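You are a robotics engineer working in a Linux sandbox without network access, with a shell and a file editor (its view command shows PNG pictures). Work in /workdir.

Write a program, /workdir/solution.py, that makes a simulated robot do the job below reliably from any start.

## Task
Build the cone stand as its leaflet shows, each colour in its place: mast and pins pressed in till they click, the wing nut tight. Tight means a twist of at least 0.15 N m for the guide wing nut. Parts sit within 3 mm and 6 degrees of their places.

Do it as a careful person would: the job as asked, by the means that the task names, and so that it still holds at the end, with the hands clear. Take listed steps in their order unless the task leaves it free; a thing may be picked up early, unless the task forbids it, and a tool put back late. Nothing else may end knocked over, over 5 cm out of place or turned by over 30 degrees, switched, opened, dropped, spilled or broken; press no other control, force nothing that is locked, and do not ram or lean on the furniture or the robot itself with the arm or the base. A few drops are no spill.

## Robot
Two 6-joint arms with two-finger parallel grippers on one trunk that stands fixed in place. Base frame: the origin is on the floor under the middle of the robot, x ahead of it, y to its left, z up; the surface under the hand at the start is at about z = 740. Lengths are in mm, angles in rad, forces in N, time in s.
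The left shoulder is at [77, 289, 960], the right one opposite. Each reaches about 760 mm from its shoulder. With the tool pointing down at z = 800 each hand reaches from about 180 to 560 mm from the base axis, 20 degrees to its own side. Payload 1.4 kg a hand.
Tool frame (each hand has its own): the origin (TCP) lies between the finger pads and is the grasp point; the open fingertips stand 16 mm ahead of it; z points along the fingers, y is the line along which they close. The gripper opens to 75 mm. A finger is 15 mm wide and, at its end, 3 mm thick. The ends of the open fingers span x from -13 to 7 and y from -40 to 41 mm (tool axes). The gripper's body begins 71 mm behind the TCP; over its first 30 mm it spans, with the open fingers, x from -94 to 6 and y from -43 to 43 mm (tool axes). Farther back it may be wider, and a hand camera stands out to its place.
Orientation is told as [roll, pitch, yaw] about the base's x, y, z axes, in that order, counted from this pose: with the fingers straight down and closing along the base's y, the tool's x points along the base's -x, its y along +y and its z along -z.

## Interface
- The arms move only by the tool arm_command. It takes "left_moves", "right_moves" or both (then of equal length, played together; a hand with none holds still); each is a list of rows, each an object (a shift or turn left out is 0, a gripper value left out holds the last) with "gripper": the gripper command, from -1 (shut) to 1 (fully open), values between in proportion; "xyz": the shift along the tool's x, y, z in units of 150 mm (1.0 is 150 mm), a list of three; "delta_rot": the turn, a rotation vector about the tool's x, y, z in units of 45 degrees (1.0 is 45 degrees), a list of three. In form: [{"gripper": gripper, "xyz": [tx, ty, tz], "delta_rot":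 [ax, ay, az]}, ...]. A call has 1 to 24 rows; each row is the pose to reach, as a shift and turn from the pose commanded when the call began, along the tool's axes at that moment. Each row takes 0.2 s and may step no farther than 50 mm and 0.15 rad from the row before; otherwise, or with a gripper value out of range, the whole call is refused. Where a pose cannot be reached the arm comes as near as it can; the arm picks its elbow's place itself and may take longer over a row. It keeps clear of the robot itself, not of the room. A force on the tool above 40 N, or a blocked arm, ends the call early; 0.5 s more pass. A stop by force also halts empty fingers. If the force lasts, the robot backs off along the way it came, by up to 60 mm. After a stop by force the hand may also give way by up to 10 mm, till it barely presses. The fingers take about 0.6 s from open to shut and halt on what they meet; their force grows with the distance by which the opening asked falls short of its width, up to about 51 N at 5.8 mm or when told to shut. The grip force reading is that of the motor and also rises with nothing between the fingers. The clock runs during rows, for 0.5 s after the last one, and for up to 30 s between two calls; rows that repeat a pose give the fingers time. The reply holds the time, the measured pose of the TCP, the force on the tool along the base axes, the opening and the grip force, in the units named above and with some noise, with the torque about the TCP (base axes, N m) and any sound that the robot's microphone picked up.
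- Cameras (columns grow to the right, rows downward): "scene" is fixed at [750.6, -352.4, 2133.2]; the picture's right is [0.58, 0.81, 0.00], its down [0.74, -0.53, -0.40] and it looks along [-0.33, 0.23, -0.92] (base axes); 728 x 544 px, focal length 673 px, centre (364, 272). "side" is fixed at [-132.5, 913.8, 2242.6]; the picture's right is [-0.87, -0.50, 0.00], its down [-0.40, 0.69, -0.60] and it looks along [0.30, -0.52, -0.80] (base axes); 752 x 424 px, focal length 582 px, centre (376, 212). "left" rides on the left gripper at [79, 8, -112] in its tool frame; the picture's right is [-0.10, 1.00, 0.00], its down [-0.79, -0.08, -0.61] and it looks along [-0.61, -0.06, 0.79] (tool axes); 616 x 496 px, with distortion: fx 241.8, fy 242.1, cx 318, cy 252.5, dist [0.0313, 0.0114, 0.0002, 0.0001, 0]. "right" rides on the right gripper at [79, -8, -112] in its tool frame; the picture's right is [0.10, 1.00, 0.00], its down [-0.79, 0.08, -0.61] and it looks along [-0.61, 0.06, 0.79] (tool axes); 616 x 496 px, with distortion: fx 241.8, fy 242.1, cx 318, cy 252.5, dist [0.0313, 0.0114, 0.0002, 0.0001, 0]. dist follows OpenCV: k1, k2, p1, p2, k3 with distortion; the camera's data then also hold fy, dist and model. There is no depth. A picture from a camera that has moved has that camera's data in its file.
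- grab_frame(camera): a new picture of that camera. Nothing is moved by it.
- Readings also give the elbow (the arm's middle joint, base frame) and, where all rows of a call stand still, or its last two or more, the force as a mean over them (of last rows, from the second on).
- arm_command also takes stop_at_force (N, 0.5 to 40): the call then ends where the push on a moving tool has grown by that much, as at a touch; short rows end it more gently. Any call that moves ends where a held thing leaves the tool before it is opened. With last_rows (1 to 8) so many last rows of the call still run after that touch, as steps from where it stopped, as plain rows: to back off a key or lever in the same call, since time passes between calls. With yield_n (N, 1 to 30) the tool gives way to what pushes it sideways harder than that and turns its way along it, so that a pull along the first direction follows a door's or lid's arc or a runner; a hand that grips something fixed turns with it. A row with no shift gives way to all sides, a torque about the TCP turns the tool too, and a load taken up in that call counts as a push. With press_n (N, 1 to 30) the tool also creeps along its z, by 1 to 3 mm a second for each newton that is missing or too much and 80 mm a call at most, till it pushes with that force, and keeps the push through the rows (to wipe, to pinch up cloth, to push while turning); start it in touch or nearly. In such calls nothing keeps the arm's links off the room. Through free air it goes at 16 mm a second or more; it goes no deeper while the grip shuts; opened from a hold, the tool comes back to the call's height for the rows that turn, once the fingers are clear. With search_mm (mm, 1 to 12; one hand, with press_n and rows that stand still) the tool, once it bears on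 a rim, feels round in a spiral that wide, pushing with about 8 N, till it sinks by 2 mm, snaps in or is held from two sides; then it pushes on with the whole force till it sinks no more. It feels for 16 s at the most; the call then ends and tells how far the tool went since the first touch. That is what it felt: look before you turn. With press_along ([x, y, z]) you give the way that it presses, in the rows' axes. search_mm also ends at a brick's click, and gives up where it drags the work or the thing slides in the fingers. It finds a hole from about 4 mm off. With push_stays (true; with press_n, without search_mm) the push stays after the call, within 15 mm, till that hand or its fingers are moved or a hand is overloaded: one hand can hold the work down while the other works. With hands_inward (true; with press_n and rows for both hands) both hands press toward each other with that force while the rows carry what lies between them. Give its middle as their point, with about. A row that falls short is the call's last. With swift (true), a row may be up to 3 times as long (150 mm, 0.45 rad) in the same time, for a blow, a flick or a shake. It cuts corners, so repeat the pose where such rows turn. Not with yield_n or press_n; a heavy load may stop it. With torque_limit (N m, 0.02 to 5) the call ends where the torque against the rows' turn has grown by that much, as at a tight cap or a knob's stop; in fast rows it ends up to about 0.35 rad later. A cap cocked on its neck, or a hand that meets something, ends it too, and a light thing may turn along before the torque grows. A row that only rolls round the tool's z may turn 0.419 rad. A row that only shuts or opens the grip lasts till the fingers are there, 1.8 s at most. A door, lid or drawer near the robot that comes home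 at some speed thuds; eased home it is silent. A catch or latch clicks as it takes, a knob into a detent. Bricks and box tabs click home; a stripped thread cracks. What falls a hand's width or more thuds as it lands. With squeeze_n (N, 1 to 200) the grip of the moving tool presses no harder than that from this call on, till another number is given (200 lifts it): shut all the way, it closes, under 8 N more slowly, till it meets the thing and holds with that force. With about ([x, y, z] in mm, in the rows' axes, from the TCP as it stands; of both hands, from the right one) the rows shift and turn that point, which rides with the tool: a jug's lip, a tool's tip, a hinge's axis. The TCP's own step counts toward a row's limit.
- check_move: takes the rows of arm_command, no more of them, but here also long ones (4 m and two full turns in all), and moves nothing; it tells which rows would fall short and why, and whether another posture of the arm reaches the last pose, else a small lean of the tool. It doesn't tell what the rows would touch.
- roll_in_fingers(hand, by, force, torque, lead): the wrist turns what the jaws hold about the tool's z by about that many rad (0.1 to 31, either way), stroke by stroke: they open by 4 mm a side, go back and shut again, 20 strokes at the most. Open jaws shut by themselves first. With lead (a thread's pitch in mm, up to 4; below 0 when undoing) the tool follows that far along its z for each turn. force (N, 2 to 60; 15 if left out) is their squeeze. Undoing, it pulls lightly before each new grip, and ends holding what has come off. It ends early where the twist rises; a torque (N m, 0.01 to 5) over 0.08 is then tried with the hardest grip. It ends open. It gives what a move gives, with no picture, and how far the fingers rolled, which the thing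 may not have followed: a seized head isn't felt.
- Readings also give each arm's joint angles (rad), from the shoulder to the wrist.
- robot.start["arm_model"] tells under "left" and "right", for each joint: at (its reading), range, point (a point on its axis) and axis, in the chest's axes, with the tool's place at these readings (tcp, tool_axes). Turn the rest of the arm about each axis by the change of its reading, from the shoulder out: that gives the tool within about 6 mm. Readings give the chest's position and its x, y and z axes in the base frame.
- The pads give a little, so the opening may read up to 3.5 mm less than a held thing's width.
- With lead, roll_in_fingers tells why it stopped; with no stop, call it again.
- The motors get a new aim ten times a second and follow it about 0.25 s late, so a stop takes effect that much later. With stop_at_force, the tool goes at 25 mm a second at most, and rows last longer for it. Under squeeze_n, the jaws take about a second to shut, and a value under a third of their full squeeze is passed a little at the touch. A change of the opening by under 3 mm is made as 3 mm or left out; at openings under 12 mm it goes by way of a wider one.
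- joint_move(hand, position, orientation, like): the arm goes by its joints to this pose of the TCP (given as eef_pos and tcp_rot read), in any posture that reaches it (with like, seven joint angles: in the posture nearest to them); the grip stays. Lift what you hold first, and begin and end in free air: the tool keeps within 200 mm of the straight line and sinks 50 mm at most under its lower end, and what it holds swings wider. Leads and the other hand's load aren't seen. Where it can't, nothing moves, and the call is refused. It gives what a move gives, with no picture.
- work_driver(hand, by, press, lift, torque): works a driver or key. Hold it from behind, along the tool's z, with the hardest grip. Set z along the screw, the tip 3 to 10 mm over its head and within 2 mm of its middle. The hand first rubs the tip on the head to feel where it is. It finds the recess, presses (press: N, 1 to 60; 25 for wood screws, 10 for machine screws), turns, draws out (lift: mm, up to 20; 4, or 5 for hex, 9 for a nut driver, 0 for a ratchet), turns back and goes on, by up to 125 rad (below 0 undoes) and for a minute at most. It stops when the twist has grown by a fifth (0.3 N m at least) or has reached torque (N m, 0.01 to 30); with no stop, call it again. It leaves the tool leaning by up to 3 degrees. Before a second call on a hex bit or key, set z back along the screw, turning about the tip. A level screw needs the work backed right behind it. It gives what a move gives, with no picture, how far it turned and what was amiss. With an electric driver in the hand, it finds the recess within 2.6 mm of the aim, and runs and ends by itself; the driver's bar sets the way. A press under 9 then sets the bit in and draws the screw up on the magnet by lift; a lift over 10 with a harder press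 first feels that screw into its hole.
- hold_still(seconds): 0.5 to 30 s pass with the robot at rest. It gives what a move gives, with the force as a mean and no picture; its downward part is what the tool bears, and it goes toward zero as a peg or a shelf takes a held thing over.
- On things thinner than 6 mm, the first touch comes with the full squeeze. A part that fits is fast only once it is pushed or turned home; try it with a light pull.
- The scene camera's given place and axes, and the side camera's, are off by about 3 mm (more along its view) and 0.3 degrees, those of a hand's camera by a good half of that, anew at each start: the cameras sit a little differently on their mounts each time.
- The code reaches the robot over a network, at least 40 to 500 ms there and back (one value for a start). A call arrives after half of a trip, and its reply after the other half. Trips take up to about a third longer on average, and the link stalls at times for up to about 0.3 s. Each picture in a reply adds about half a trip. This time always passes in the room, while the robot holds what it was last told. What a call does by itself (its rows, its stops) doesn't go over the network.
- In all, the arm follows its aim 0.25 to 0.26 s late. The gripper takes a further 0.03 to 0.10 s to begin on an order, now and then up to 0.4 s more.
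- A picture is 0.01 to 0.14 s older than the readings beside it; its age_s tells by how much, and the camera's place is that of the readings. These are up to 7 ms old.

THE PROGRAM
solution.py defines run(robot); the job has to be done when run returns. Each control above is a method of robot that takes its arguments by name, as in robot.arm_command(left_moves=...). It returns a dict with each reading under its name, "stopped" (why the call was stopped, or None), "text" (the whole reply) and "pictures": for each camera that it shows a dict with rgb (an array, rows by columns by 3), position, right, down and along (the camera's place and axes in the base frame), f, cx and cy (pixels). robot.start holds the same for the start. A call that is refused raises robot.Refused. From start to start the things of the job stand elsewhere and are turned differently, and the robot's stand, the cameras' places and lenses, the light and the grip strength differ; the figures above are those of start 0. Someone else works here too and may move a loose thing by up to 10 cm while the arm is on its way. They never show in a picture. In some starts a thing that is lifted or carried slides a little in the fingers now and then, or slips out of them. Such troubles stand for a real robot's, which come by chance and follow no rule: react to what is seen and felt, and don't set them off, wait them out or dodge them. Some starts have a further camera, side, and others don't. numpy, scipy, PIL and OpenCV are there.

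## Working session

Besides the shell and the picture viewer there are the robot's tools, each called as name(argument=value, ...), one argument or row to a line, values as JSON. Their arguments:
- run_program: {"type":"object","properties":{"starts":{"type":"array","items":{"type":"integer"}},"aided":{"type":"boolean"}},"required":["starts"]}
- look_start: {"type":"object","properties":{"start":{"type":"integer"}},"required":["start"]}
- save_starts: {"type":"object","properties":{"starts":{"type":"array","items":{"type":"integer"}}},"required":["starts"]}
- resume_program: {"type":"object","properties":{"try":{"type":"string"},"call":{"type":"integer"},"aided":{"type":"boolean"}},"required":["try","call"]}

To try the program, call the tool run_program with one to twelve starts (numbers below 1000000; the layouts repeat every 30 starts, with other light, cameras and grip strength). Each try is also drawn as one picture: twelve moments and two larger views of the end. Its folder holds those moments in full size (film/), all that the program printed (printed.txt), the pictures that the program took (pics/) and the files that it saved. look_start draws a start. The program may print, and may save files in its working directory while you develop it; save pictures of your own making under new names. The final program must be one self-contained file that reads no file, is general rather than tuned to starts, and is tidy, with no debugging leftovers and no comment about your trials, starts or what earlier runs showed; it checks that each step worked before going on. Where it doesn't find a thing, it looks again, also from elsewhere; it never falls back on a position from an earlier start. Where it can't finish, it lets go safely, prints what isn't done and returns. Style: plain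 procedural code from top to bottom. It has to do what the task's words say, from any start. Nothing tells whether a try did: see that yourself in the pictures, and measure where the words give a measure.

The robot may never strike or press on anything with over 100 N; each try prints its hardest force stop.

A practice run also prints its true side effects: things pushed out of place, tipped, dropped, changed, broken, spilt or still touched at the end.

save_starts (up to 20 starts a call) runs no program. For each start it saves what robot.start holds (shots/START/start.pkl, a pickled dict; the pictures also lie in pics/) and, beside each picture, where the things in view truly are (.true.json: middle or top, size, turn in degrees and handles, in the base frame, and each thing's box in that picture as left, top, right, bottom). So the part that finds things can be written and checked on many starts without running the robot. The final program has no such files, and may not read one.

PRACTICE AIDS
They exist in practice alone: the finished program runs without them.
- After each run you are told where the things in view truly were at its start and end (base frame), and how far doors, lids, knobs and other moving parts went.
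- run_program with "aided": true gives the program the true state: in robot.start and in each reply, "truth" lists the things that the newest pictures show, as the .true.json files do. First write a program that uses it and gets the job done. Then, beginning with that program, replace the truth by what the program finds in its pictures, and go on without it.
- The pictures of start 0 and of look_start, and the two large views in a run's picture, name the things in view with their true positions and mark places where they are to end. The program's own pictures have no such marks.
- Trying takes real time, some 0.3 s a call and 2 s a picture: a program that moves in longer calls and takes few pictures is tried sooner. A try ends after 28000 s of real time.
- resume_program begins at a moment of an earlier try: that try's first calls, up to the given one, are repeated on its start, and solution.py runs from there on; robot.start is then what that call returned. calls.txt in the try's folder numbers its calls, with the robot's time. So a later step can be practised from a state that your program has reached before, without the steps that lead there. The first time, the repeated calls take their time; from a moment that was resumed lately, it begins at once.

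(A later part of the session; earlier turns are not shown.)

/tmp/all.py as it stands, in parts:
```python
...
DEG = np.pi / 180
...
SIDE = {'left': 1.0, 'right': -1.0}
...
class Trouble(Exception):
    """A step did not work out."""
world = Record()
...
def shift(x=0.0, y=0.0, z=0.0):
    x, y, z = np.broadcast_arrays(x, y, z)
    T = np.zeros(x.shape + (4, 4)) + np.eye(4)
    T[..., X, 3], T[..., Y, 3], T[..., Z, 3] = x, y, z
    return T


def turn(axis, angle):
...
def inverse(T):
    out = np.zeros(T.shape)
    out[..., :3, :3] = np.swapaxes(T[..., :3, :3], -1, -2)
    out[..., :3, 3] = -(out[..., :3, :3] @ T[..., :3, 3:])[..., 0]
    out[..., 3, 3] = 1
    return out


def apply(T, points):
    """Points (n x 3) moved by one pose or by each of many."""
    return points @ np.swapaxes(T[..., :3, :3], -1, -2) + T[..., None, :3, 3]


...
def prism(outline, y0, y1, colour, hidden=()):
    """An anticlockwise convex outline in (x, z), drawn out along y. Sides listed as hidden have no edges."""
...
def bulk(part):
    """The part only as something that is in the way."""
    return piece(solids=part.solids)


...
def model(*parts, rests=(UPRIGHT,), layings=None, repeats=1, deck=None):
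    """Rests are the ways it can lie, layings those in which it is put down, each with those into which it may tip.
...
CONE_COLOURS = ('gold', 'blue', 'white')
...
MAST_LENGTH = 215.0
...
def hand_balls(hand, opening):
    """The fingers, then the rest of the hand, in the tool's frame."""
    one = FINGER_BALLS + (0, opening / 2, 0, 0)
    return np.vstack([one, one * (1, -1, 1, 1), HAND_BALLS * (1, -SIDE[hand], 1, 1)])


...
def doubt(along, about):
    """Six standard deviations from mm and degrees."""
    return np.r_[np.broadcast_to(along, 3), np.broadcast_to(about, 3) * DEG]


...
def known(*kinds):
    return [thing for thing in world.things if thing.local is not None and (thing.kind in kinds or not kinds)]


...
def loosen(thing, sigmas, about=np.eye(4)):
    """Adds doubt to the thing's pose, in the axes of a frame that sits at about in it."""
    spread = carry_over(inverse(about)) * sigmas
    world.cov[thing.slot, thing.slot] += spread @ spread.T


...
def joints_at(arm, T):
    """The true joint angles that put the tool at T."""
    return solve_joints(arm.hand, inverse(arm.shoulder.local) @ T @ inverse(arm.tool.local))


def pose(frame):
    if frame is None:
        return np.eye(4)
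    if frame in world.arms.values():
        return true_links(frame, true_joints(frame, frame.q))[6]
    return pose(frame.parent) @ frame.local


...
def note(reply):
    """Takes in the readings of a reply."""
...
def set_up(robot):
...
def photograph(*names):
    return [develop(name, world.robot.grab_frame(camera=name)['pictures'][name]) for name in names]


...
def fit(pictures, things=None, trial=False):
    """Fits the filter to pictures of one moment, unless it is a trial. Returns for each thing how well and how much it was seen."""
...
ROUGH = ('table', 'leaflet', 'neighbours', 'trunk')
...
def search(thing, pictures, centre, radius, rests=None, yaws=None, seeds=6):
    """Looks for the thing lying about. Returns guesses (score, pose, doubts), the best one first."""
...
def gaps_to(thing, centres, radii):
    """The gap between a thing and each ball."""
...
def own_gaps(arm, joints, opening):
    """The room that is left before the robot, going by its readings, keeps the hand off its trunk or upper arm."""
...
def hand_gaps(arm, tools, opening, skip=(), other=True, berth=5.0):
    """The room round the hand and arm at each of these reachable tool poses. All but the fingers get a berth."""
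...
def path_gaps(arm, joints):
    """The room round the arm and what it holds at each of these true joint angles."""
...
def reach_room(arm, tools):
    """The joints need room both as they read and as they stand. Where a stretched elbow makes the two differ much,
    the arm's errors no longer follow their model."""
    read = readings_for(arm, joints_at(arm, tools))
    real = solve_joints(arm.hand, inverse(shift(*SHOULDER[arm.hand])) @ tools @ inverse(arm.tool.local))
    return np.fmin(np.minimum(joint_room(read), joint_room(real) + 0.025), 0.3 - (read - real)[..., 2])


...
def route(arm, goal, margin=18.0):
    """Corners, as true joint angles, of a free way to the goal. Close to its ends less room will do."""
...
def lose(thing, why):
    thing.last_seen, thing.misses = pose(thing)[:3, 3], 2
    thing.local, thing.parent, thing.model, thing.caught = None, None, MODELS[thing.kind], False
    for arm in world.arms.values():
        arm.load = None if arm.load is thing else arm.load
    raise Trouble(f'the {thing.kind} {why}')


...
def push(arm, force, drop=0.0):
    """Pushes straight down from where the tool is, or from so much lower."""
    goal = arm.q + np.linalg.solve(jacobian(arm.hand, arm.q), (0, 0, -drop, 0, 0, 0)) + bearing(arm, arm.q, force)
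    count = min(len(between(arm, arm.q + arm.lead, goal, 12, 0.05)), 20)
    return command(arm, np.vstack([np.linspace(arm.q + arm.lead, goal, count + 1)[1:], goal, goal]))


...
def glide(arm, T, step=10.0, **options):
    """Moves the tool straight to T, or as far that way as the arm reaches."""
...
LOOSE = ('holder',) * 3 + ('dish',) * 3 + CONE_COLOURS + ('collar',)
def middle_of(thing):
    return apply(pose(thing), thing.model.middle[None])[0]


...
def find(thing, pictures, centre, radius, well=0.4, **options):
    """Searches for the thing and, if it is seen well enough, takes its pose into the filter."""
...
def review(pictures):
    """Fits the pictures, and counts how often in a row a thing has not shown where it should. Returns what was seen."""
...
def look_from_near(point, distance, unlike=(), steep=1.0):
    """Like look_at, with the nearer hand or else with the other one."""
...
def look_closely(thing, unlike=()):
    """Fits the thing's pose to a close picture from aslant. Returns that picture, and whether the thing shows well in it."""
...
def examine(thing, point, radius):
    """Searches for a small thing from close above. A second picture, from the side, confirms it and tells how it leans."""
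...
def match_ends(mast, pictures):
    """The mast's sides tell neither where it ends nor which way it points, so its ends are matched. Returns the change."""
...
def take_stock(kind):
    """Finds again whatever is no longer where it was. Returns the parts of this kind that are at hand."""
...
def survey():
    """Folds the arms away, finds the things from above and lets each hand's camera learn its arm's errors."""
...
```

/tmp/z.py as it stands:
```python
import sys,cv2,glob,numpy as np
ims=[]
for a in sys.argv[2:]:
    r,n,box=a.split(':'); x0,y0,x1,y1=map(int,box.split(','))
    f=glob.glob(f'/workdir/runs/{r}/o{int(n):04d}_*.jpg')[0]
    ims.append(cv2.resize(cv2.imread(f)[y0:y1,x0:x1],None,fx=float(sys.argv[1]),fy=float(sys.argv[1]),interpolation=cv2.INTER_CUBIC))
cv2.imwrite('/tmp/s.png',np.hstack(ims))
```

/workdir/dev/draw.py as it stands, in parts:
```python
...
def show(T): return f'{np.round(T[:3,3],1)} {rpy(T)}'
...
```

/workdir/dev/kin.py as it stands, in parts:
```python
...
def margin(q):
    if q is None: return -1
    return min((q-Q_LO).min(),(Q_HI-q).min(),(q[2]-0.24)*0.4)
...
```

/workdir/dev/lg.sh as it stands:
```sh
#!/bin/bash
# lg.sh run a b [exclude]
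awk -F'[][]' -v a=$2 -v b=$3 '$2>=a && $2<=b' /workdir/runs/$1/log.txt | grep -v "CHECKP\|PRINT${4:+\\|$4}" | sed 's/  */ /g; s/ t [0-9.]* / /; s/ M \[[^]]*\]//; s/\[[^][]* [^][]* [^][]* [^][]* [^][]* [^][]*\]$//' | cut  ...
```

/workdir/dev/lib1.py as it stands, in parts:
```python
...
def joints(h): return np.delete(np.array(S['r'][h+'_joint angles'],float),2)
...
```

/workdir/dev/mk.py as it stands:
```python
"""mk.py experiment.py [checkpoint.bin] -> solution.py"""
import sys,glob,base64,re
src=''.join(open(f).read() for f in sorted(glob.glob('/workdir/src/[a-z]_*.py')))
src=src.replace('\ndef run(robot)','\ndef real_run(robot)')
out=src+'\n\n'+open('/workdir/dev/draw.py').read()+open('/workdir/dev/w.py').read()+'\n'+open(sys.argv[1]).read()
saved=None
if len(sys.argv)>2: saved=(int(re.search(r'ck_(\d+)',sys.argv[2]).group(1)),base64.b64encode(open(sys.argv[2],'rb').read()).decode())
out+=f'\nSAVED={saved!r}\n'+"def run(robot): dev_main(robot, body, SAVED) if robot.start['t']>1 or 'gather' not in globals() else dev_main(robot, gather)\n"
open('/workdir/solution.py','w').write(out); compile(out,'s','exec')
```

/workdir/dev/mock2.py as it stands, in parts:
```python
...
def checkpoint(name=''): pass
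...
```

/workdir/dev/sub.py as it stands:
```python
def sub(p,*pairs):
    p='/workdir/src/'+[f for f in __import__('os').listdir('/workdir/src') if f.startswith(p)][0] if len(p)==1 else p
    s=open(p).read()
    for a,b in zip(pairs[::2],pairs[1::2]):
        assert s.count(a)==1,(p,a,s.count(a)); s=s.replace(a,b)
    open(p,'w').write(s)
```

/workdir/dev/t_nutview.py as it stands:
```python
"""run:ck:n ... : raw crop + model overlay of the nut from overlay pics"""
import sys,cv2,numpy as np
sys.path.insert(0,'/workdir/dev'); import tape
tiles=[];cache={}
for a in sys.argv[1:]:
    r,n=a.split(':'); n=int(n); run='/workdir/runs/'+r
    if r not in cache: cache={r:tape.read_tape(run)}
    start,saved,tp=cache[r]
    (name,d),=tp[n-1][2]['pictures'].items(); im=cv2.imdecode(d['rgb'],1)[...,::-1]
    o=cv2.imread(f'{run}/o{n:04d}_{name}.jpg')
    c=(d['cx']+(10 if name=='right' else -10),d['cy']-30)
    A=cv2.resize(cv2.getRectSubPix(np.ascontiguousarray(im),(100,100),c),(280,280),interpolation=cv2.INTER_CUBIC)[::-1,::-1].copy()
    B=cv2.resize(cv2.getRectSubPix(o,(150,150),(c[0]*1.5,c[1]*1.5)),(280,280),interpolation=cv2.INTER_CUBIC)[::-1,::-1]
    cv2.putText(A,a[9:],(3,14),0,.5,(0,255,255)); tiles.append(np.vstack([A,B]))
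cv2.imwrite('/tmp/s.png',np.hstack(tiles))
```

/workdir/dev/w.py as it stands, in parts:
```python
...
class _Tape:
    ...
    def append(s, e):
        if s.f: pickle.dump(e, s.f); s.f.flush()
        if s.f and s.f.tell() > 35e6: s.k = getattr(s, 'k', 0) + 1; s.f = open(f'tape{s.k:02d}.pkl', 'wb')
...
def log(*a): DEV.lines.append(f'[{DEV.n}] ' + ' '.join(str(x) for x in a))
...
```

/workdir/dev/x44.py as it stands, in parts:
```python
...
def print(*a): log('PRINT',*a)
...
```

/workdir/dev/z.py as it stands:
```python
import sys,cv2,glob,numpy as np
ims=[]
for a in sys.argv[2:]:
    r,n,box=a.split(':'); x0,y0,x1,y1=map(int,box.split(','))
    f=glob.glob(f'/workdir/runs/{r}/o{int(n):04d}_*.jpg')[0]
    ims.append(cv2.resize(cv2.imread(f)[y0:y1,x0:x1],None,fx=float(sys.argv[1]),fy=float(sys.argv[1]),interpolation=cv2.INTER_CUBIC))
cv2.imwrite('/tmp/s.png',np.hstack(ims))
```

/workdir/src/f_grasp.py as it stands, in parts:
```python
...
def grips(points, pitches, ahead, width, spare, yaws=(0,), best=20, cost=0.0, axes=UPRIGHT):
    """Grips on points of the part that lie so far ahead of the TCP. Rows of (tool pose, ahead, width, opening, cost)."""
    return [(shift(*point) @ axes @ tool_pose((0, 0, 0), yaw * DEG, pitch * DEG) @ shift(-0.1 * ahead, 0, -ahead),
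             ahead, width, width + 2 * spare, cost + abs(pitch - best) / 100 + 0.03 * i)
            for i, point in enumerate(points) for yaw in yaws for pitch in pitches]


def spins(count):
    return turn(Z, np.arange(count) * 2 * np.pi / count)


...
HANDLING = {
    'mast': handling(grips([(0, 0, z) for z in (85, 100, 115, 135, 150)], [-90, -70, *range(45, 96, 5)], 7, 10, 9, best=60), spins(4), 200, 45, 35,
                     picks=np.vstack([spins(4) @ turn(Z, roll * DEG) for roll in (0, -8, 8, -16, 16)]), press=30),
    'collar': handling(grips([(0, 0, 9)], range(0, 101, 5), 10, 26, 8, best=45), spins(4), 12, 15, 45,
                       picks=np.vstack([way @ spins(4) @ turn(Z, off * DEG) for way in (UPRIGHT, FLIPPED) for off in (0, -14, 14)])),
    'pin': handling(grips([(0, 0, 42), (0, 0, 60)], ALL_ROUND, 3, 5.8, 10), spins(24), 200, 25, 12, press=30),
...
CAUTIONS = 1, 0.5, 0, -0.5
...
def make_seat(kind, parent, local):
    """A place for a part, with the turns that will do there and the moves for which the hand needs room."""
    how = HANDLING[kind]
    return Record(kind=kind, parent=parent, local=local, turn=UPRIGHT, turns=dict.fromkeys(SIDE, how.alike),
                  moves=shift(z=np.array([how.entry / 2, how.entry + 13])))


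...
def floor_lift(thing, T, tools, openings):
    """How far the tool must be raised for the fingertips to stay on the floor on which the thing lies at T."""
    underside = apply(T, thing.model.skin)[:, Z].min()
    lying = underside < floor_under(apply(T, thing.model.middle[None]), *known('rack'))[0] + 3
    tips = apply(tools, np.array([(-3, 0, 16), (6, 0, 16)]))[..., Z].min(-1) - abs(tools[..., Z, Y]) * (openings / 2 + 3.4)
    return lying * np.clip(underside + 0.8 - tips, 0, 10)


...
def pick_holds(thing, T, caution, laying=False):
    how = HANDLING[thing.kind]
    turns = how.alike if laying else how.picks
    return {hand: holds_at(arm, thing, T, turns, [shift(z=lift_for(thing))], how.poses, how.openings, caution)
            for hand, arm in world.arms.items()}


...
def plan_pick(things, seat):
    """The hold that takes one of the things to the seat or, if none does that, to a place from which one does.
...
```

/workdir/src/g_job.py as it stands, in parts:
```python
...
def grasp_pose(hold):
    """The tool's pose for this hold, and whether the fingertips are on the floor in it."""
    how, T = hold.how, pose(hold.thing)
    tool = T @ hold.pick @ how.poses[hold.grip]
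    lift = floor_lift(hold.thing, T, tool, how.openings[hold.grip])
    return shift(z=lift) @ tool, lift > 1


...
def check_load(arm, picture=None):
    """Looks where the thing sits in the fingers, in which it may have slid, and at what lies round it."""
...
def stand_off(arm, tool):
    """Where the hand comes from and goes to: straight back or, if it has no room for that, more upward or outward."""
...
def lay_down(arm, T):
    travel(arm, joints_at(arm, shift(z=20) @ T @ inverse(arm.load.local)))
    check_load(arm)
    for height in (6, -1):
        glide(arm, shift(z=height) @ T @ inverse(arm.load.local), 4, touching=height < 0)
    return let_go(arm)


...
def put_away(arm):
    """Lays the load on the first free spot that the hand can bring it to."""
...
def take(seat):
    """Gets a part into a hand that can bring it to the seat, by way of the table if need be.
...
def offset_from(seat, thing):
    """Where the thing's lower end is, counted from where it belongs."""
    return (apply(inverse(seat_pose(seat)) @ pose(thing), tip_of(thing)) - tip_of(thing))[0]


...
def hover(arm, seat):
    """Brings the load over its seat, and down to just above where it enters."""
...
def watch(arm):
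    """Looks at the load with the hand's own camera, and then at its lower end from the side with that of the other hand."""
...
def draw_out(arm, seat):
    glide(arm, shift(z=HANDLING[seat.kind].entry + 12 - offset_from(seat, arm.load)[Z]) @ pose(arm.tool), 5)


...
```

```bash
cd /workdir; cat > /tmp/a5.py <<'E'
import sys; sys.path.insert(0,'/workdir/dev'); import rp
ck0('/workdir/runs/047_start149/ck_0333.bin')
d,=[x for x in known('dish') if not x.built]; pin=known('pin')[0]; world.variety=0
seat=make_seat('dish',world.done[4],shift(z=8))
hold=plan_pick([d],seat); arm=hold.arm; T=grasp_pose(hold)[0]; arm.opening=35.4
for c in CAUTIONS: print(c,[(i,round(x,1)) for i,x in enumerate(pick_holds(d,pose(d),c)['left'].costs.tolist()) if np.isfinite(x)])
S=stand_off(arm,T); print(show(T),show(S),reach_room(arm,np.array([T,S])),joints_at(arm,S))
print(hand_gaps(arm,np.array([T,S]),35.4),path_gaps(arm,joints_at(arm,S)[None]), own_gaps(arm,joints_at(arm,S)[None],35.4))
balls=hand_balls('left',35.4)
for th in known():
    g=gaps_to(th,apply(S[None],balls[:,:3]),balls[:,3])
    if g.min()<30: print(th.kind,g.min().round(1),balls[g.argmin()])
for m in (18,12,7,3): print(m,[route(arm,joints_at(arm,S),m) is not None for _ in range(3)])
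print(show(pose(*known('leaflet'))),[(t.kind,pose(t)[:2,3].round()) for t in known(*CONE_COLOURS)])
E
OMP_NUM_THREADS=1 python3 /tmp/a5.py 2>&1 | tail -20; python3 dev/z.py 1.0 047_start149:334:0,0,1092,816 >/dev/null; python3 -c "
import cv2;i=cv2.imread('/workdir/runs/047_start149/o0334_scene.jpg');cv2.imwrite('/tmp/s.png',cv2.resize(i,None,fx=.8,fy=.8))"
```

```text
1 []
0.5 []
0 []
-0.5 [(17, 1.0)]
[749.1 228.6 759.7] [179.9  55.1 169.1] [737.1 230.9 797.8] [179.9  55.1 169.1] [0.1  0.19] [ 0.08  1.29  0.82  0.1   1.48 -0.06]
[0.26 1.44] [1.44] [48.46]
dish 28.4 [ 4.3  19.65 14.3   1.7 ]
blue 9.9 [  82.   -2. -122.   17.]
18 [False, False, False]
12 [False, False, False]
7 [False, True, False]
3 [True, True, False]
[ 635.2 -105.2  742. ] [0.  0.  3.3] [('gold', array([460., 216.])), ('blue', array([546., 232.])), ('white', array([330., 257.]))]
```

View /tmp/s.png

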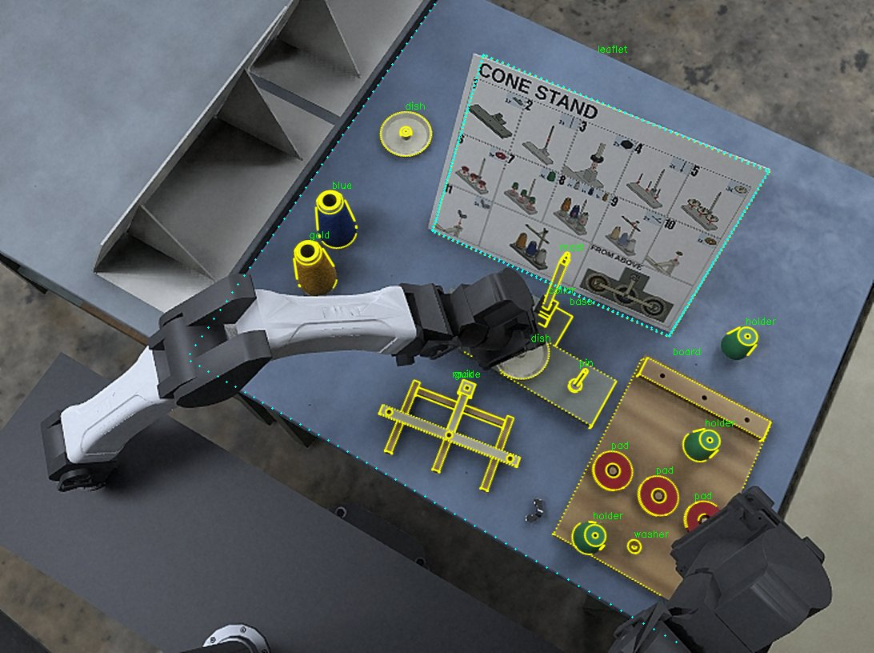

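```bash
cd /workdir; cat > dev/t_sinks.py <<'E'
import re,glob,sys,numpy as np,collections
D=collections.defaultdict(list); N=collections.defaultdict(list)
for f in sorted(sum((glob.glob(f'/workdir/runs/{r}*/log.txt') for r in sys.argv[1:]),[])):
    last=None;n=0
    for l in open(f):
        if ' sink ' in l: last=np.array(re.findall(r'-?\d+\.\d*',l.split('sink')[1]),float); n+=1
        m=re.search(r'CONFIRM (\w+)',l)
        if m and last is not None: D[m[1]].append((round(float(np.hypot(*last[:2])),1),round(float(last[2]),1),f.split('start')[1].split('/')[0]+l.split()[0])); N[m[1]].append(n); last=None;n=0
for k,v in D.items():
    v.sort(); print(k,len(v),'med',v[len(v)//2][0],'top',v[-3:],'sinks',sorted(N[k])[len(v)//2],sorted(N[k])[-3:])
E
python3 dev/t_sinks.py 047 039 043; for r in runs/047* runs/039*; do awk '/STEP washer/{f=1} /STEP nut/{f=0} f' $r/log.txt | grep sink | sed 's/.*sink//' | tr -s ' ' | tr '\n' ' ' | cut -c1-260; done | grep .
```

```text
mast 21 med 2.4 top [(6.9, 0.3, '124[68]'), (10.0, 4.2, '117[82]'), (10.8, 3.7, '102[59]')] sinks 4 [5, 5, 9]
collar 20 med 0.6 top [(1.5, -2.3, '105[210]'), (1.5, -1.1, '102[95]'), (1.6, -1.4, '123[262]')] sinks 14 [23, 31, 47]
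pin 63 med 0.8 top [(1.5, 6.3, '124[221]'), (1.9, 3.8, '117[153]'), (1.9, 5.5, '126[139]')] sinks 3 [9, 10, 12]
dish 61 med 0.6 top [(1.4, 0.3, '102[292]'), (1.5, 0.1, '142[324]'), (4.5, -1.0, '124[429]')] sinks 9 [15, 17, 22]
pad 58 med 1.0 top [(2.6, 0.1, '114[422]'), (2.9, 0.1, '111[437]'), (3.5, -2.5, '124[485]')] sinks 2 [5, 7, 8]
holder 57 med 0.8 top [(2.4, -0.3, '106[481]'), (2.8, -0.1, '134[502]'), (4.1, 0.6, '111[543]')] sinks 8 [10, 11, 15]
gold 17 med 1.1 top [(1.6, -0.3, '142[632]'), (1.7, 1.0, '109[640]'), (1.8, 0.8, '102[598]')] sinks 9 [10, 10, 11]
blue 37 med 1.1 top [(2.5, 1.9, '20[265]'), (3.3, 0.4, '130[599]'), (3.3, 1.1, '105[742]')] sinks 8 [10, 12, 14]
white 17 med 0.8 top [(2.3, 1.0, '106[631]'), (2.4, 2.3, '109[722]'), (6.2, -3.0, '99[749]')] sinks 8 [9, 9, 10]
guide 16 med 1.7 top [(2.6, -1.4, '105[1034]'), (2.6, -1.3, '114[728]'), (2.9, -1.5, '124[798]')] sinks 5 [6, 18, 39]
washer 15 med 0.8 top [(1.4, 3.6, '128[829]'), (1.7, 2.5, '126[765]'), (6.8, 2.1, '130[768]')] sinks 3 [6, 7, 8]
 [0.74 0.84 8.38]  [0.73 1.06 8.07]  [0.12 1.78 7.8 ]  [1.79 2.09 7.96]  [-1.19 0.3 5.99]  [-0.72 0.47 3.38]  [-0.62 0.31 3.27] 
 [-1.48 -0.86 7.61]  [-0.68 0.17 3.97]  [-0.53 0.54 3.53] 
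 [-0.61 -0.77 4.53]  [-1. -0.39 1.1 ]  [-0.92 -0.05 1.16] 
 [ 0.58 -0.26 7.86]  [ 4.89 -1.91 7.3 ]  [ 2.24 -0.07 6.66]  [-2.58 -0.34 6.18]  [-2.12 -0.3 2.71]  [-1.62 -0.36 2.53] 
 [-0.75 0.69 5.62]  [-1.26 0.62 3.65] 
 [1.38 0.72 6.63]  [4.15 2.4 3.62]  [6.14 2.95 2.13] 
 [-0.53 0.37 7.9 ]  [0.01 0.56 4.09]  [-0.2 0.21 3.21] 
 [-0.39 0.02 8.91]  [-1.96 -0.46 3.09]  [ 0.12 -0.18 1.71] 
 [-0.54 0.46 7.18]  [-0.99 -0.35 3.29]  [-0.81 0.01 2.9 ] 
 [-0.18 0.38 8.04]  [-0.73 0.64 3.01]  [-0.45 0.2 2.75] 
 [-0.61 -0.27 6.73]  [-0.49 -0.06 2.78]  [-0.65 -0.31 1.44] 
 [-1.57 -0.95 6.86]  [-1.04 -0.53 6.15] 
 [-0.33 -0.32 6.3 ]  [-0.56 0.07 3.4 ]  [-0.1 0.49 3.29] 
 [1.63 0.84 7.99]  [1.85 0.99 7.34]  [1.45 1.19 8.73]  [0.49 0.53 7.33]  [-1.36 0.51 8.48]  [-1.57 0.14 5.77]  [-1.67 -0.3 2.75]  [-1.43 -0.22 2.68] 
 [-0.75 -0.46 8.09]  [-0.54 0.46 7.25]  [-0.01 -0.78 4. ]  [-0.14 -0.71 3. ] 
```

```bash
cd /workdir; cat > /tmp/e1.py <<'E'
import sys; sys.path.insert(0,'/workdir/dev')
from sub import sub
sub('c','''    """Which lines of sight pass through the thing."""
    T = inverse(pose(thing))
''','''    """Which lines of sight pass through the thing. The cameras come so close to the trunk that it gets a margin."""
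    T, shrink = inverse(pose(thing)), -12 if thing.kind == 'trunk' else shrink
''',
'''        for _, corners in thing.model.solids[bool(thing.model.deck):]:
            points = apply(view, corners + 8 * (thing.kind in ROUGH) * np.sign(corners - corners.mean(0)))
''','''        margin = 8 * (thing.kind in ROUGH if picture.name == 'scene' else thing.kind == 'trunk')
        for _, corners in thing.model.solids[bool(thing.model.deck):]:
            points = apply(view, corners + margin * np.sign(corners - corners.mean(0)))
''')
sub('b',"bulk(prism([(0, 0), (190, 0), (150, 240)], -205, 205, 'paper'))","bulk(prism([(0, 0), (190, 0), (150, 240)], -212, 212, 'paper'))")
sub('d','''        corners = None if np.isnan(goal).any() else route(arm, goal) or route(arm, goal, 12) or route(arm, goal, 7)
''','''        routes = (route(arm, goal, margin) for margin in (18, 12, 7, 7, 3, 3, 1) if np.isfinite(goal).all())
        corners = next(filter(None, routes), None)
''')
sub('e',"('board', 'rack', 'mast', 'guide', 'nut') + LOOSE","('board', 'rack', 'guide', 'mast', 'nut') + LOOSE",
'''so its ends are matched. Returns the change."""''','''so its ends are matched.
    Returns whether they show clearly where they were thought to be."""''',
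'''    loosen(mast, doubt((0, 0, 1), 0))
    return changes[scores.argmax()]
''','''    loosen(mast, doubt((0, 0, 1), 0))
    this_way, other_way = scores.reshape(2, -1).max(1)
    return this_way > max(0.27, other_way + 0.07) and abs(changes[scores.argmax(), Z, 3]) < 5
''',
'''    """Looks at both ends of the mast from close by, till they are where they are thought to be."""
    for _ in range(3):
        pictures = []
        for end in apply(pose(mast), np.outer((-8, MAST_LENGTH + 8), (0, 0, 1))):
            picture = look_from_near(end, 160)
            if picture:
                review([picture])
                pictures.append(picture)
        if not pictures or abs(match_ends(mast, pictures)[Z, 3]) < 5:
            return
''','''    """Looks at both ends of the mast from close by, if need be from several sides.
    If they never show, the guide's bar may have been taken for the mast, so both are looked for anew."""
    directions = []
    for count in range(4):
        pictures = []
        for end in apply(pose(mast), np.outer((-8, MAST_LENGTH + 8), (0, 0, 1))):
            picture = look_from_near(end, 160, directions[-4:] if count > 1 else ())
            if picture:
                review([picture])
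                pictures.append(picture)
        if pictures and match_ends(mast, pictures):
            return
        directions += [picture.direction for picture in pictures]
    if world.variety < 1:
        for guide in known('guide'):
            guide.local = None
        lose(mast, 'does not show its ends')
''',
'''    review(photograph('scene'))
    for thing in world.things:
        if thing.misses > 1 and not thing.built and not thing.caught:
''','''    review(photograph('scene'))
    for thing in world.things:
        if thing.misses > 1 and not thing.built and not thing.caught:
''')
E
python3 /tmp/e1.py; for r in 124 123; do echo == $r; awk '/STEP collar/{f=1} /STEP pin/{f=0} f' runs/047_start$r/log.txt | grep "PLAN\|TROUBLE\|STOP\|HUNT\|ANEW\|moved\|home coll\|rel\|in hand" | cut -c1-110 | head -34; done
```

```text
== 124
[69] PLAN collar ('right', 9, '1.5', '[ 386.8 -305.1  762.7] [-168.3   33.5 -121. ]')
[71] moved [-0.4  0.3  0.6] [ 0.4  0.3 -0.2] [0.4  0.26 0.29 0.88 0.84 0.58]
[73] moved [ 0.3 -1.1  0.4] [ 0.4  0.3 -0.2] [0.38 0.26 0.29 0.88 0.84 0.58]
[73]   home collar -0.43 gain 0.09 [ 1.79 -0.04  0.18 -0.34 -0.43 15.58]
[74] TROUBLE the collar is not where it was 
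[75] HUNT collar
[81]   home collar 0.54 gain 0.20 [-1.04 -0.74 -1.53  1.66  8.93  3.19]
[81] PLAN collar ('right', 9, '1.8', '[ 387.6 -304.9  762.3] [-167.6   32.2 -120.9]')
[83] moved [ 0.  -0.  -0.3] [ 0.   0.1 -0. ] [0.49 0.27 0.31 0.76 0.88 0.75]
[85] moved [ 0.2 -0.5 -0.3] [-0.   0.1 -0. ] [0.47 0.27 0.31 0.76 0.88 0.74]
[85]   home collar -0.45 gain 0.05 [ -0.26   1.96   0.28  -0.36  -0.29 -21.21]
[86] TROUBLE the collar is not where it was 
[87] HUNT collar
[92]   home collar 0.80 gain 0.48 [-0.36 -0.43 -2.35 -1.91 11.1   3.38]
[92] PLAN collar ('right', 11, '2.5', '[ 387.3 -306.   760.8] [-165.9   41.8 -118.1]')
[94] moved [ 0.3  0.2 -0.4] [0.1 0.  0. ] [0.66 0.4  0.55 0.81 0.95 0.85]
[94]   home collar -0.48 gain 0.02 [ 0.29  0.57  0.13 -0.24  0.19 -4.72]
[95] TROUBLE the collar is not where it was 
[96] HUNT collar
[101]   home collar 0.78 gain 0.45 [-0.46 -0.73 -2.34 -3.71 11.57  1.41]
[101] PLAN collar ('right', 10, '2.0', '[ 388.7 -306.2  761.7] [-171.1   35.2 -108.7]')
[103] moved [-0.4  0.2 -0.1] [-0.  -0.1  0.1] [0.48 0.26 0.28 0.72 0.87 0.78]
[105] moved [-0.5 -0.   0. ] [-0.  -0.1  0.1] [0.43 0.21 0.22 0.65 0.82 0.74]
[110] in hand [ 0.9  0.  -1.5] [ 0.  -0.1 -0.1] [0.67 0.26 0.31 0.74 0.99 0.78]
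[113] in hand [ 0.6 -0.  -1.5] [ 0.  -0.2  0. ] [0.67 0.23 0.28 0.56 1.01 0.77]
[113] rel [ 1.42 -1.75 63.33] [0.86 0.3  0.43 0.58 1.02 0.95]
[115] in hand [ 0.6  0.  -1.5] [ 0.1 -0.2  0. ] [0.68 0.22 0.29 0.49 1.03 0.77]
[115] rel [ 0.65  2.13 53.54] [0.85 0.27 0.41 0.5  1.04 0.95]
[124] in hand [ 0.6 -0.  -1.5] [ 0.1 -0.1 -0. ] [0.69 0.22 0.29 0.45 1.06 0.77]
[124] rel [-1.84  0.14 23.7 ] [2.19 0.33 0.6  0.48 1.22 0.95]
[143] in hand [ 1.4  0.  -0.6] [ 0.1 -0.7 -0. ] [1.39 0.22 0.7  0.43 3.08 0.78]
[143] rel [ -2.95  -0.34 152.25]
[154]   home collar 1.10 gain 0.83 [ 0.53  1.06 -2.73 -0.84 -0.21  0.02]
== 123
[65] PLAN collar ('right', 9, '1.3', '[ 623.  -425.2  756.8] [-180.    45.  -131.8]')
[68] moved [ 0.1  1.3 -0.1] [ 0.5 -0.   0.5] [0.62 0.26 0.3  0.18 0.21 1.24]
[70] moved [-0.4  1.   0.4] [0.5 0.  0.5] [0.61 0.23 0.25 0.18 0.21 1.06]
[76] in hand [-2.1 -0.2  0.5] [ 0.2 -0.2 -0.6] [0.76 0.25 0.27 0.6  0.59 0.76]
[80] in hand [-2.4 -0.2  1. ] [ 0.2 -0.1 -0.7] [0.77 0.22 0.26 0.52 0.62 0.73]
[80] rel [ 1.74  1.84 58.04] [0.98 0.32 0.46 0.55 0.63 0.91]
[82] in hand [-2.7 -0.1  1.5] [ 0.3 -0.2 -0.7] [0.78 0.21 0.26 0.48 0.65 0.71]
[82] rel [ 2.19  0.62 54.13] [0.95 0.28 0.41 0.5  0.65 0.89]
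[95] in hand [-3.1 -0.1  2.1] [ 0.3 -0.2 -0.7] [0.79 0.2  0.26 0.45 0.66 0.7 ]
[95] rel [-2.75 -0.96 30.36] [1.57 0.32 0.47 0.48 0.76 0.87]
[118] in hand [-3.4 -0.1  2.5] [ 0.2 -0.2 -0.7] [0.79 0.2  0.27 0.43 0.68 0.69]
[118] rel [-1.62 -1.75 28.74] [1.65 0.33 0.47 0.46 0.78 0.86]
[151] in hand [-3.8 -0.   2.9] [ 0.2 -0.1 -0.6] [0.8  0.2  0.26 0.42 0.69 0.68]
[151] rel [-2.77 -1.95 30.03] [1.59 0.32 0.45 0.44 0.78 0.85]
[194] in hand [-4.1 -0.   3.3] [ 0.2  0.  -0.6] [0.81 0.2  0.26 0.41 0.7  0.68]
[194] rel [-2.88  1.61 32.22] [1.6  0.31 0.46 0.43 0.79 0.84]
[235] TROUBLE the collar does not go into its place 
[237] in hand [-4.4 -0.   3.6] [ 0.2  0.  -0.5] [0.81 0.2  0.26 0.41 0.7  0.68]
[237] rel [ 7.28 -3.66 62.81] [1.28 0.3  0.54 0.43 0.75 0.83]
[239] in hand [-4.6 -0.   3.9] [ 0.2  0.1 -0.4] [0.82 0.2  0.26 0.4  0.71 0.67]
[239] rel [ 0.83 -0.24 53.43] [1.2  0.27 0.48 0.42 0.75 0.82]
[249] in hand [-3.6 -0.   5.7] [ 0.1 -0.8 -0.3] [1.56 0.21 0.68 0.41 2.98 0.67]
[249] rel [ -1.94   0.04 152.18]
[262]   home collar 0.85 gain 0.61 [-0.01 -0.29 -1.33 -0.18  1.04  0.94]
```

```bash
cd /workdir; grep "^\[\(71\|73\|85\|94\)\].*fit" runs/047_start124/log.txt | cut -c1-120; awk '/STEP collar/{f=1} /TROUBLE/{f=0} f' runs/047_start123/log.txt | grep sink | sed 's/.*sink//' | tr -s ' ' | tr '\n' ' ' | cut -c1-900; echo; grep "^\[\(8[0-9]\|9[0-6]\)\].*fit" runs/047_start123/log.txt | cut -c1-120; python3 dev/t_nutview.py 047_start124:71 047_start124:73 047_start124:94 047_start123:82 047_start123:95
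```

```text
[71]   fit right coll:0.81/37
[73]   fit right 
[73]   fit right 
[85]   fit right dish:0.43/60
[85]   fit right 
[94]   fit right 
[94]   fit right 
 [-6.71 -2.58 37.37]  [-1.92 -0.82 30.75]  [-2.03 -1.5 26. ]  [-2.2 -1.68 25.72]  [-3.14 -0.64 25.8 ]  [-1.97 -1.52 25.1 ]  [-3.02 1.35 26.35]  [-4.96 -2.17 26.6 ]  [-2.3 -3.74 24.79]  [-2.89 1.41 25.17]  [-1.78 -0.96 26.78]  [-1.13 -2.42 25.04]  [-2.1 0.81 25.44]  [-1.16 -1.04 27.14]  [-1.12 -2.16 24.66]  [-1.15 -1.87 24.97]  [-3.48 1.05 25.7 ]  [-2.55 -2.59 26.43]  [-2.89 -2.61 24.77]  [-3.69 0.69 24.77]  [-2.65 0.21 24.67]  [-3.11 -0.1 24.91]  [-2.15 -1.02 24.9 ]  [-3.46 1.51 25.22]  [-2.37 0.59 24.91]  [-2.84 -1.89 26.07]  [-2.9 -3.28 24.37]  [-2.97 -0.87 24.78]  [-3.06 -1.08 24.29]  [-3.5 -1.06 24.63]  [-3.34 -1.78 24.58]  [-2.45 -0.44 25.37]  [-3.15 -0.85 24.55]  [-3.52 -0.8 25.26] 

[82]   fit right coll:0.84/79
[95]   fit right coll:0.80/76
```

View /tmp/s.png

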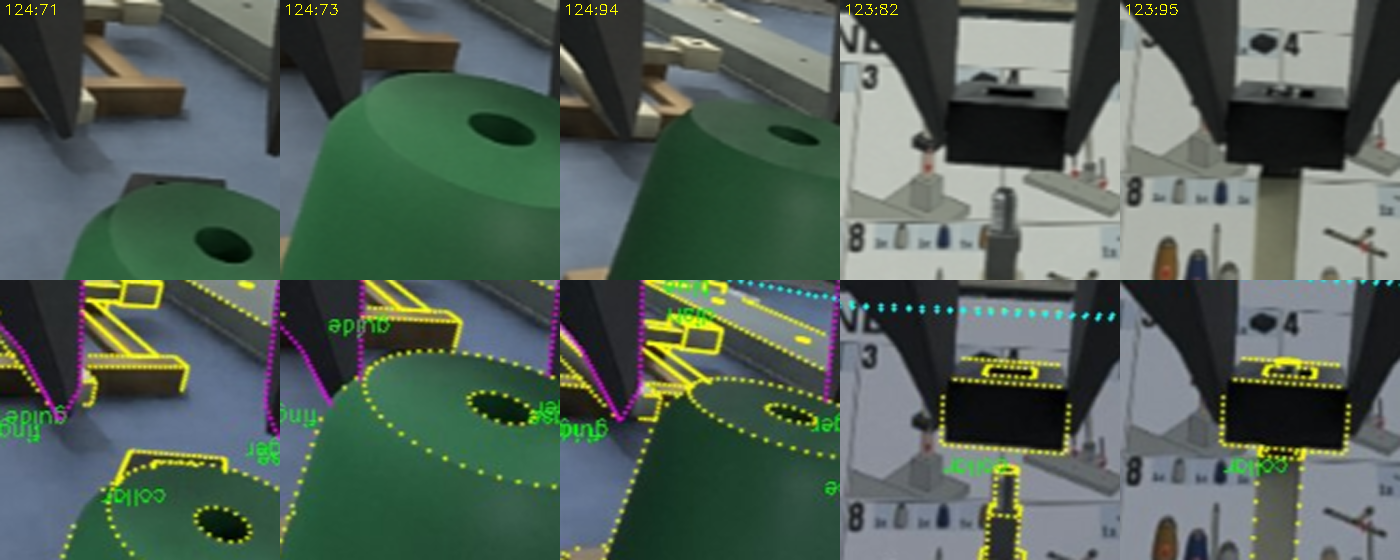

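```bash
cd /workdir; for a in "123:holder is not" "142:does not get" "130:guide has left"; do r=${a%%:*}; n=$(grep -m1 "TROUBLE.*${a#*:}" runs/047_start$r/log.txt | sed 's/\[\([0-9]*\)\].*/\1/'); echo == $r; W=135 dev/lg.sh 047_start$r $((n-8)) $n | tail -17; done; awk '/STEP guide/{f=1} /STEP washer/{f=0} f' runs/047_start130/log.txt | grep "sink\|PLAN\|TROUB" | sed 's/.*sink//' | tr -s ' ' | tr '\n' ' ' | cut -c1-900
```

```text
== 123
[677] l 1 [396.5, -93.2, 831.1] F [-2.5, 2.1, -1.7] w 44.1 0.1
[678] l 7 [384.2, -82.4, 868.6] F [3.9, -3.7, -0.4] w 44.1 0.0
[679] home holder 0.83 gain 0.42 
[679] fit left hold:0.85/141 pin:0.37/28
[679] CONFIRM holder 0.85/141 0.65 [ 0.2 -1.2 0.2] [ 1.2 1. -0.1] 
[679] STEP holder
[680] fit scene hold:0.86/16
[680] PLAN holder ('right', 14, '1.6', '[ 168.3 -467.2 787.2] [166.4 -1. 103.7]')
[681] l 12 [427.6, 170.4, 1058.8] F [3.4, -1.5, 2.5] w 44.1 0.1
[682] l 11 [310.3, 390.6, 1142.5] F [1.5, -1.9, -0.2] w 44.1 0.0
[683] r 14 [168.9, -462.3, 832.7] F [0.7, 0.2, 2.4] w 56.9 0.2
[684] fit right hold:0.29/92
[684] moved [-0. -0. -0.] [ 0. 0. -0.] 
[684] home holder -0.12 gain 0.10 
[684] fit right hold:0.10/92
[685] r 14 [308.7, -396.5, 1140.1] F [-0.1, -2.0, -2.7] w 56.9 0.1
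[685] TROUBLE the holder is not where it was 
== 142
[690] r 4 [367.8, 279.3, 862.0] F [-3.3, -6.9, 0.6] w 70.7 0.1
[691] fit right whit:0.71/181
[691] moved [ 0. -0.1 -0. ] [ 0. -0. 0.1] 
[692] r 3 [373.3, 286.3, 853.5] F [-4.8, -7.4, -0.1] w 70.7 0.0
[692] off [-1.37 -1.26 0.17]
[693] r 2 [377.5, 287.0, 853.4] F [-4.3, -7.8, 1.3] w 70.7 0.0
[693] off [ 1.81 -0.19 -0.19]
[694] r 2 [373.6, 287.5, 849.8] F [3.1, 6.1, 0.4] w 70.7 0.1
[694] off [ 0.45 -1.32 -4.74]
[695] r 2 [372.5, 287.1, 849.7] F [-0.2, -1.9, -1.6] w 70.7 0.0
[695] off [-0.49 -1.56 -4.27]
[696] r 2 [373.0, 290.2, 861.5] F [-0.2, -1.5, -1.7] w 70.7 0.0
[697] r 1 [373.0, 290.2, 861.5] F [-0.9, -1.9, -2.2] w 70.7 0.1
[698] r 7 [358.0, 265.2, 890.5] F [1.9, 2.2, -1.2] w 70.7 0.1
[698] TROUBLE the hand does not get to the white 
== 130
[696] fit right rack:0.45/367 guid:0.76/359
[696] moved [ 0. 0. -0.] [-0. 0. 0.] 
[697] r 4 [397.9, -91.8, 783.8] F [-3.2, -1.4, 2.2] w 36.0 0.1
[698] fit right rack:0.55/358 guid:0.74/322
[698] moved [-0. 0. -0.] [-0. 0. 0.] 
[699] r 3 [408.7, -90.6, 776.1] F [-3.4, -1.6, 1.4] w 36.0 0.1
[699] off [-1.61 -0.83 0.91]
[700] r 2 [410.4, -90.8, 774.6] F [-3.5, -1.8, 2.1] w 36.0 0.1
[700] off [ 0.07 -1.04 -0.59]
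[700] off [ 0.4 -1. 0.5] [0.2 0.3 0. ]
[701] r 1 {'squeeze_n': 200} [412.3, -89.1, 775.8] F [-1.6, -0.1, 1.6] w 19.2 57.9
[702] r 7 [411.1, -91.3, 798.7] F [-0.8, 0.7, -2.8] w 19.2 57.9
[703] fit right guid:0.73/251
[703] in hand [ 1.2 -0.1 -0.4] [ 0.7 -0.3 -0.3] 
[704] r 12 [391.9, -85.7, 912.2] F [0.5, -0.8, -2.5] w 0.0 44.2 stopped in row 5 (right hand): the held thing left the tool; the comman
[704] TROUBLE the guide has left the fingers 
[693] PLAN guide ('right', 14, '1.0', '[414.2 -96.6 767.6] [-180. 40.1 -177.1]') [704] TROUBLE the guide has left the fingers  [713] PLAN guide ('right', 14, '1.4', '[432. -96.4 766.5] [-179.3 40.3 -179.5]')  [-0.42 0.91 21.05]  [ 0.74 0.94 17.45]  [1.43 0.72 9.82]  [ 1.65 0.54 -0.3 ]  [ 1.55 0.57 -1.26] 
```

```bash
cd /workdir; cat > /tmp/e2.py <<'E'
import sys; sys.path.insert(0,'/workdir/dev')
from sub import sub
sub('d','''    for _ in range(tries):
        off =''','''    for count in range(tries):
        off =''','''        if np.linalg.norm(off / slack) < 1:''','''        if np.linalg.norm(off / slack) < 1 + 0.1 * count:''')
sub('e','''        for guide in known('guide'):
            guide.local = None
        lose(mast''','''        for guide in known('guide'):
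            guide.last_seen, guide.local, guide.misses = middle_of(guide), None, 2
        lose(mast''',
'''    if thing.kind in LOOSE and find(thing, scene, *area, seeds=12) and look_closely(thing)[1]:''',
'''    if thing.kind in LOOSE and find(thing, scene, *area, seeds=12) and look_closely(thing)[1]:''',
"LOOSE = ('holder',) * 3","LOOSE = ('guide', 'mast') + ('holder',) * 3",
"elif thing.local is None and thing.kind in LOOSE + ('mast', 'guide'):","elif thing.local is None and thing.kind in LOOSE:",
"('board', 'rack', 'guide', 'mast', 'nut') + LOOSE","('board', 'rack', 'nut') + LOOSE",
"        if thing.local is None and thing.kind in LOOSE + ('mast', 'guide'):","        if thing.local is None and thing.kind in LOOSE:")
sub('f','''def handling(holds, alike, squeeze, lift, entry, leeway=2.0, picks=None, press=0.0, slack=0.8, short=0.0, enough=5.0, pinch=0.0):''',
'''def handling(holds, alike, squeeze, lift, entry, leeway=2.0, picks=None, press=0.0, slack=0.8, short=0.0, enough=5.0, pinch=0.0,
             stray=np.inf):''',
'''    A soft part is held with the fingers open by pinch."""''','''    A soft part is held with the fingers open by pinch. One that lands farther aside than stray has slid off its peg."""''',
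"short=short, enough=enough, pinch=pinch)","short=short, enough=enough, pinch=pinch,\n                  stray=stray)",
"spins(24), 7, 15, 9, leeway=1.0, enough=6.5),","spins(24), 7, 15, 9, leeway=1.0, enough=6.5, stray=2.8),",
'''range(-90, 161, 10), 9, 34.7, spare, (90,), 30, cost)]
''','''[*range(-90, 161, 10), 95], 9, 34.7, spare, (90,), 30, cost)]
                    + grips([(0, 0, 12)], range(50, 141, 10), 9, 34.7, 6, (76, 104), 30, 0.3)
''',
'''    tools = shift(z=floor_lift(thing, T, tools, openings)) @ tools
''','''    lifts = floor_lift(thing, T, tools, openings)
    tools = shift(z=lifts) @ tools
''',
"+ 0.2 * abs(joints[:, 5]) + 2 * slopes\n","+ 0.2 * abs(joints[:, 5]) + slopes * (2 + lifts ** 2 / 2)\n",
'''            last = sum(last.cost if last else 20 for last in lasts) / len(lasts)
''','''            last = sum(last.cost if last else 20 + 100 * (caution > 0) for last in lasts) / len(lasts)
''',
"            if first and lasts[0]:","            if first and lasts[0] and last < 20:")
sub('g','''    """Whether a thing whose edges are not quite where they should be is there after all."""
''','''    """Whether a thing whose edges are not quite where they should be is there after all, or is only hidden."""
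    if fit([picture], [thing], trial=True).get(thing, (0, 0))[1] < 12:
        return True
''',
'''def hold_for_laying(''','''def look_after(thing):
    """Looks how a thing that was laid down has come to rest."""
    thing.last_seen = middle_of(thing)
    if thing.kind not in ('mast', 'guide') or not look_closely(thing)[1]:
        examine(thing, thing.last_seen, 30)


def hold_for_laying(''',
'''        thing = lay_down(arm, T @ hold.turn) if hold else put_away(arm)
        thing.last_seen = middle_of(thing)
        if thing.kind not in ('mast', 'guide') or not look_closely(thing)[1]:
            examine(thing, thing.last_seen, 30)
''','''        look_after(lay_down(arm, T @ hold.turn) if hold else put_away(arm))
''',
'''    entry = HANDLING[seat.kind].entry
    drop =''','''    entry, stray = HANDLING[seat.kind].entry, HANDLING[seat.kind].stray
    drop =''',
'''        if before - height < 2:
            break
    return height
''','''        if min(np.linalg.norm(drift), np.linalg.norm(drift - aside)) > stray:
            return entry
        if before - height < 2:
            break
    return height
''',
'''        glide(arm, shift(z=5) @ pose(arm.tool), 4, touching=True)
        if count in (0, 3, 7, 12):
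            loosen(seat.parent, doubt(0, (0.7, 0.7, 0)) * (seat.parent is not world.base))
            watch(arm)
''','''        glide(arm, shift(z=height + 5 - offset_from(seat, arm.load)[Z]) @ pose(arm.tool), 4, touching=True)
        check_load(arm)
        if count in (0, 3, 7, 12):
            loosen(seat.parent, doubt(0, (0.7, 0.7, 0)) * (seat.parent is not world.base))
            watch(arm)
''',
'''            push(arm, 0)
            draw_out(arm, seat)
            check_load(arm)
            raise Trouble(f'the {seat.kind} has given way in the fingers')
''','''            push(arm, 0)
            if offset_from(seat, arm.load)[Z] < -5:
                draw_out(arm, seat)
                check_load(arm)
                raise Trouble(f'the {seat.kind} has given way in the fingers')
''')
sub('i','''        try:
            return (world.slip''','''        try:
            for arm in world.arms.values():
                if arm.load and attempt % 2 == 0:
                    look_after(put_away(arm))
            return (world.slip''',
'''After a mishap it begins anew, with more and more variety in the choice of grips."""''','''After a mishap it begins anew,
    every second time with a fresh grip, and with more and more variety in the choice of grips."""''')
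E
python3 /tmp/e2.py; grep -n "LOOSE" src/*.py | cut -c1-170; grep -h -B3 "given way" runs/047_start131/log.txt | head -0; for r in 121 124 126; do awk '/STEP mast/{f=1} /STEP collar/{f=0} f' runs/047_start$r/log.txt | grep -A9 "sink" | tail -10 | sed 's/ t [0-9.]* / /; s/ M \[[^]]*\]//' | cut -c1-110; done | head -24
```

```text
src/e_survey.py:7:LOOSE = ('guide', 'mast') + ('holder',) * 3 + ('dish',) * 3 + CONE_COLOURS + ('collar',)
src/e_survey.py:46:        elif thing.local is None and thing.kind in LOOSE:
src/e_survey.py:79:    for kind in ('board', 'rack', 'nut') + LOOSE:
src/e_survey.py:175:    if thing.kind in LOOSE and find(thing, scene, *area, seeds=12) and look_closely(thing)[1]:
src/e_survey.py:255:        if thing.local is None and thing.kind in LOOSE:
src/g_job.py:211:            for other in known(*LOOSE, seat.kind):
[62]    sink [0.4  0.8  3.19]
[63]     l 12  [460.8, 115.1, 1017.4] F [0.6, -1.2, -3.0] w 74.9 0.0
[64]     l 12  [318.4, 385.7, 1145.9] F [0.9, -0.8, -3.3] w 74.9 0.1
[65]     r 12  [515.1, -95.4, 905.1] F [1.1, 0.5, 9.7] w 9.4 50.9
[66]     r 6  [514.3, -94.2, 902.4] F [1.5, 0.2, 13.6] w 9.4 51.3 heard: snap
[67]     r 15  [518.0, -94.0, 909.2] F [-1.3, -0.7, 1.0] w 9.4 51.3
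[68]     r 1  [518.2, -94.2, 909.1] F [-0.6, -0.6, -0.9] w 18.5 0.1
[69]     r 7  [487.9, -91.2, 935.3] F [3.5, 1.2, -0.4] w 18.5 0.1
[70]   home mast 0.54 gain 0.24 [-0.08  0.78  0.06  0.07 -1.62 -0.68]
[70]   fit right mast:0.76/114
[59]    sink [-6.78 -1.27  0.35]
[60]     l 15  [361.8, 85.3, 1114.7] F [-0.2, 0.1, -3.5] w 74.9 0.1
[61]     l 14  [312.1, 396.2, 1150.3] F [-1.3, -1.8, -0.5] w 74.9 0.0
[62]     r 14  [602.2, -126.0, 923.0] F [2.0, 1.0, 9.8] w 9.4 50.8
[63]     r 6  [601.8, -125.0, 920.0] F [1.6, 0.3, 14.3] w 9.4 51.3
[64]     r 6  [602.1, -124.1, 914.3] F [0.3, 0.2, 17.1] w 9.4 50.7 heard: snap
[65]     r 20  [607.2, -125.7, 929.4] F [-1.3, -1.7, 3.0] w 9.4 50.8
[66]     r 1  [607.4, -124.8, 929.2] F [-2.7, -1.0, 1.1] w 18.2 0.1
[67]     r 7  [577.6, -123.5, 957.2] F [5.2, 1.1, -0.7] w 18.2 0.1
[68]   home mast 0.63 gain 0.37 [ 0.14 -0.25 -0.12  0.21 -2.24  0.22]
[58]    sink [ 1.43 -0.55  2.35]
[59]     l 13  [609.7, 83.7, 835.3] F [-2.0, 0.8, 10.0] w 9.4 57.2
[60]     l 6  [608.9, 84.1, 832.2] F [-3.4, 1.3, 14.9] w 9.4 57.0 heard: snap
[61]     l 17  [612.5, 83.2, 840.1] F [-4.4, 0.8, 1.6] w 9.4 56.6
```

```bash
cd /workdir; cat dev/x45.py; cat > dev/x48.py <<'E'
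def body(robot):
    set_up(robot); survey(); checkpoint('survey')
    for k in range(3):
        try: take_stock('mast'); break
        except Trouble as e: log('TROUBLE',e); print(e)
    print('mast',show(inverse(pose(*known('rack')))@pose(*known('mast'))))
    far=[d for d in known('dish') if pose(d)[0,3]>700]
    if far:
        for d in known('dish'): d.built=d not in far
        seat=make_seat('dish',world.base,shift(0,-95,28))
    else:
        seat=make_seat('nut',world.base,shift(75,0,240)); seat.turns=dict.fromkeys(SIDE,spins(36))
        seat.moves=[shift(z=8),shift(z=21),turn(Z,-20*DEG)@shift(z=5),turn(Z,-40*DEG)@shift(z=5)]
    for k in range(1 if far else 3):
        try:
            arm=take(seat); hover(arm,seat); w=arm.opening
            note(robot.hold_still(seconds=15)); check_load(arm); print('held',show(arm.nominal),w,arm.opening)
            if k<2: look_after(put_away(arm))
        except Trouble as e: log('TROUBLE',e); print(e)
E
python3 dev/mk.py dev/x48.py
```

```text
def body(robot):
    DEV.cap=600; set_up(robot); survey(); checkpoint('survey'); base=world.base
    far=[d for d in known('dish') if middle_of(d)[0]>730]
    if far:
        pin=do(press_in,'pin',base,0,95,20)
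        for d in known('dish'): d.built=d is not far[0]
        do(slip_on,'dish',pin,0,0,8)
    else:
        mast=do(press_in,'mast',base,75,0,11)
        do(slide_collar,'collar',mast,0,0,34)
    for a in world.arms.values(): fold(a)
```

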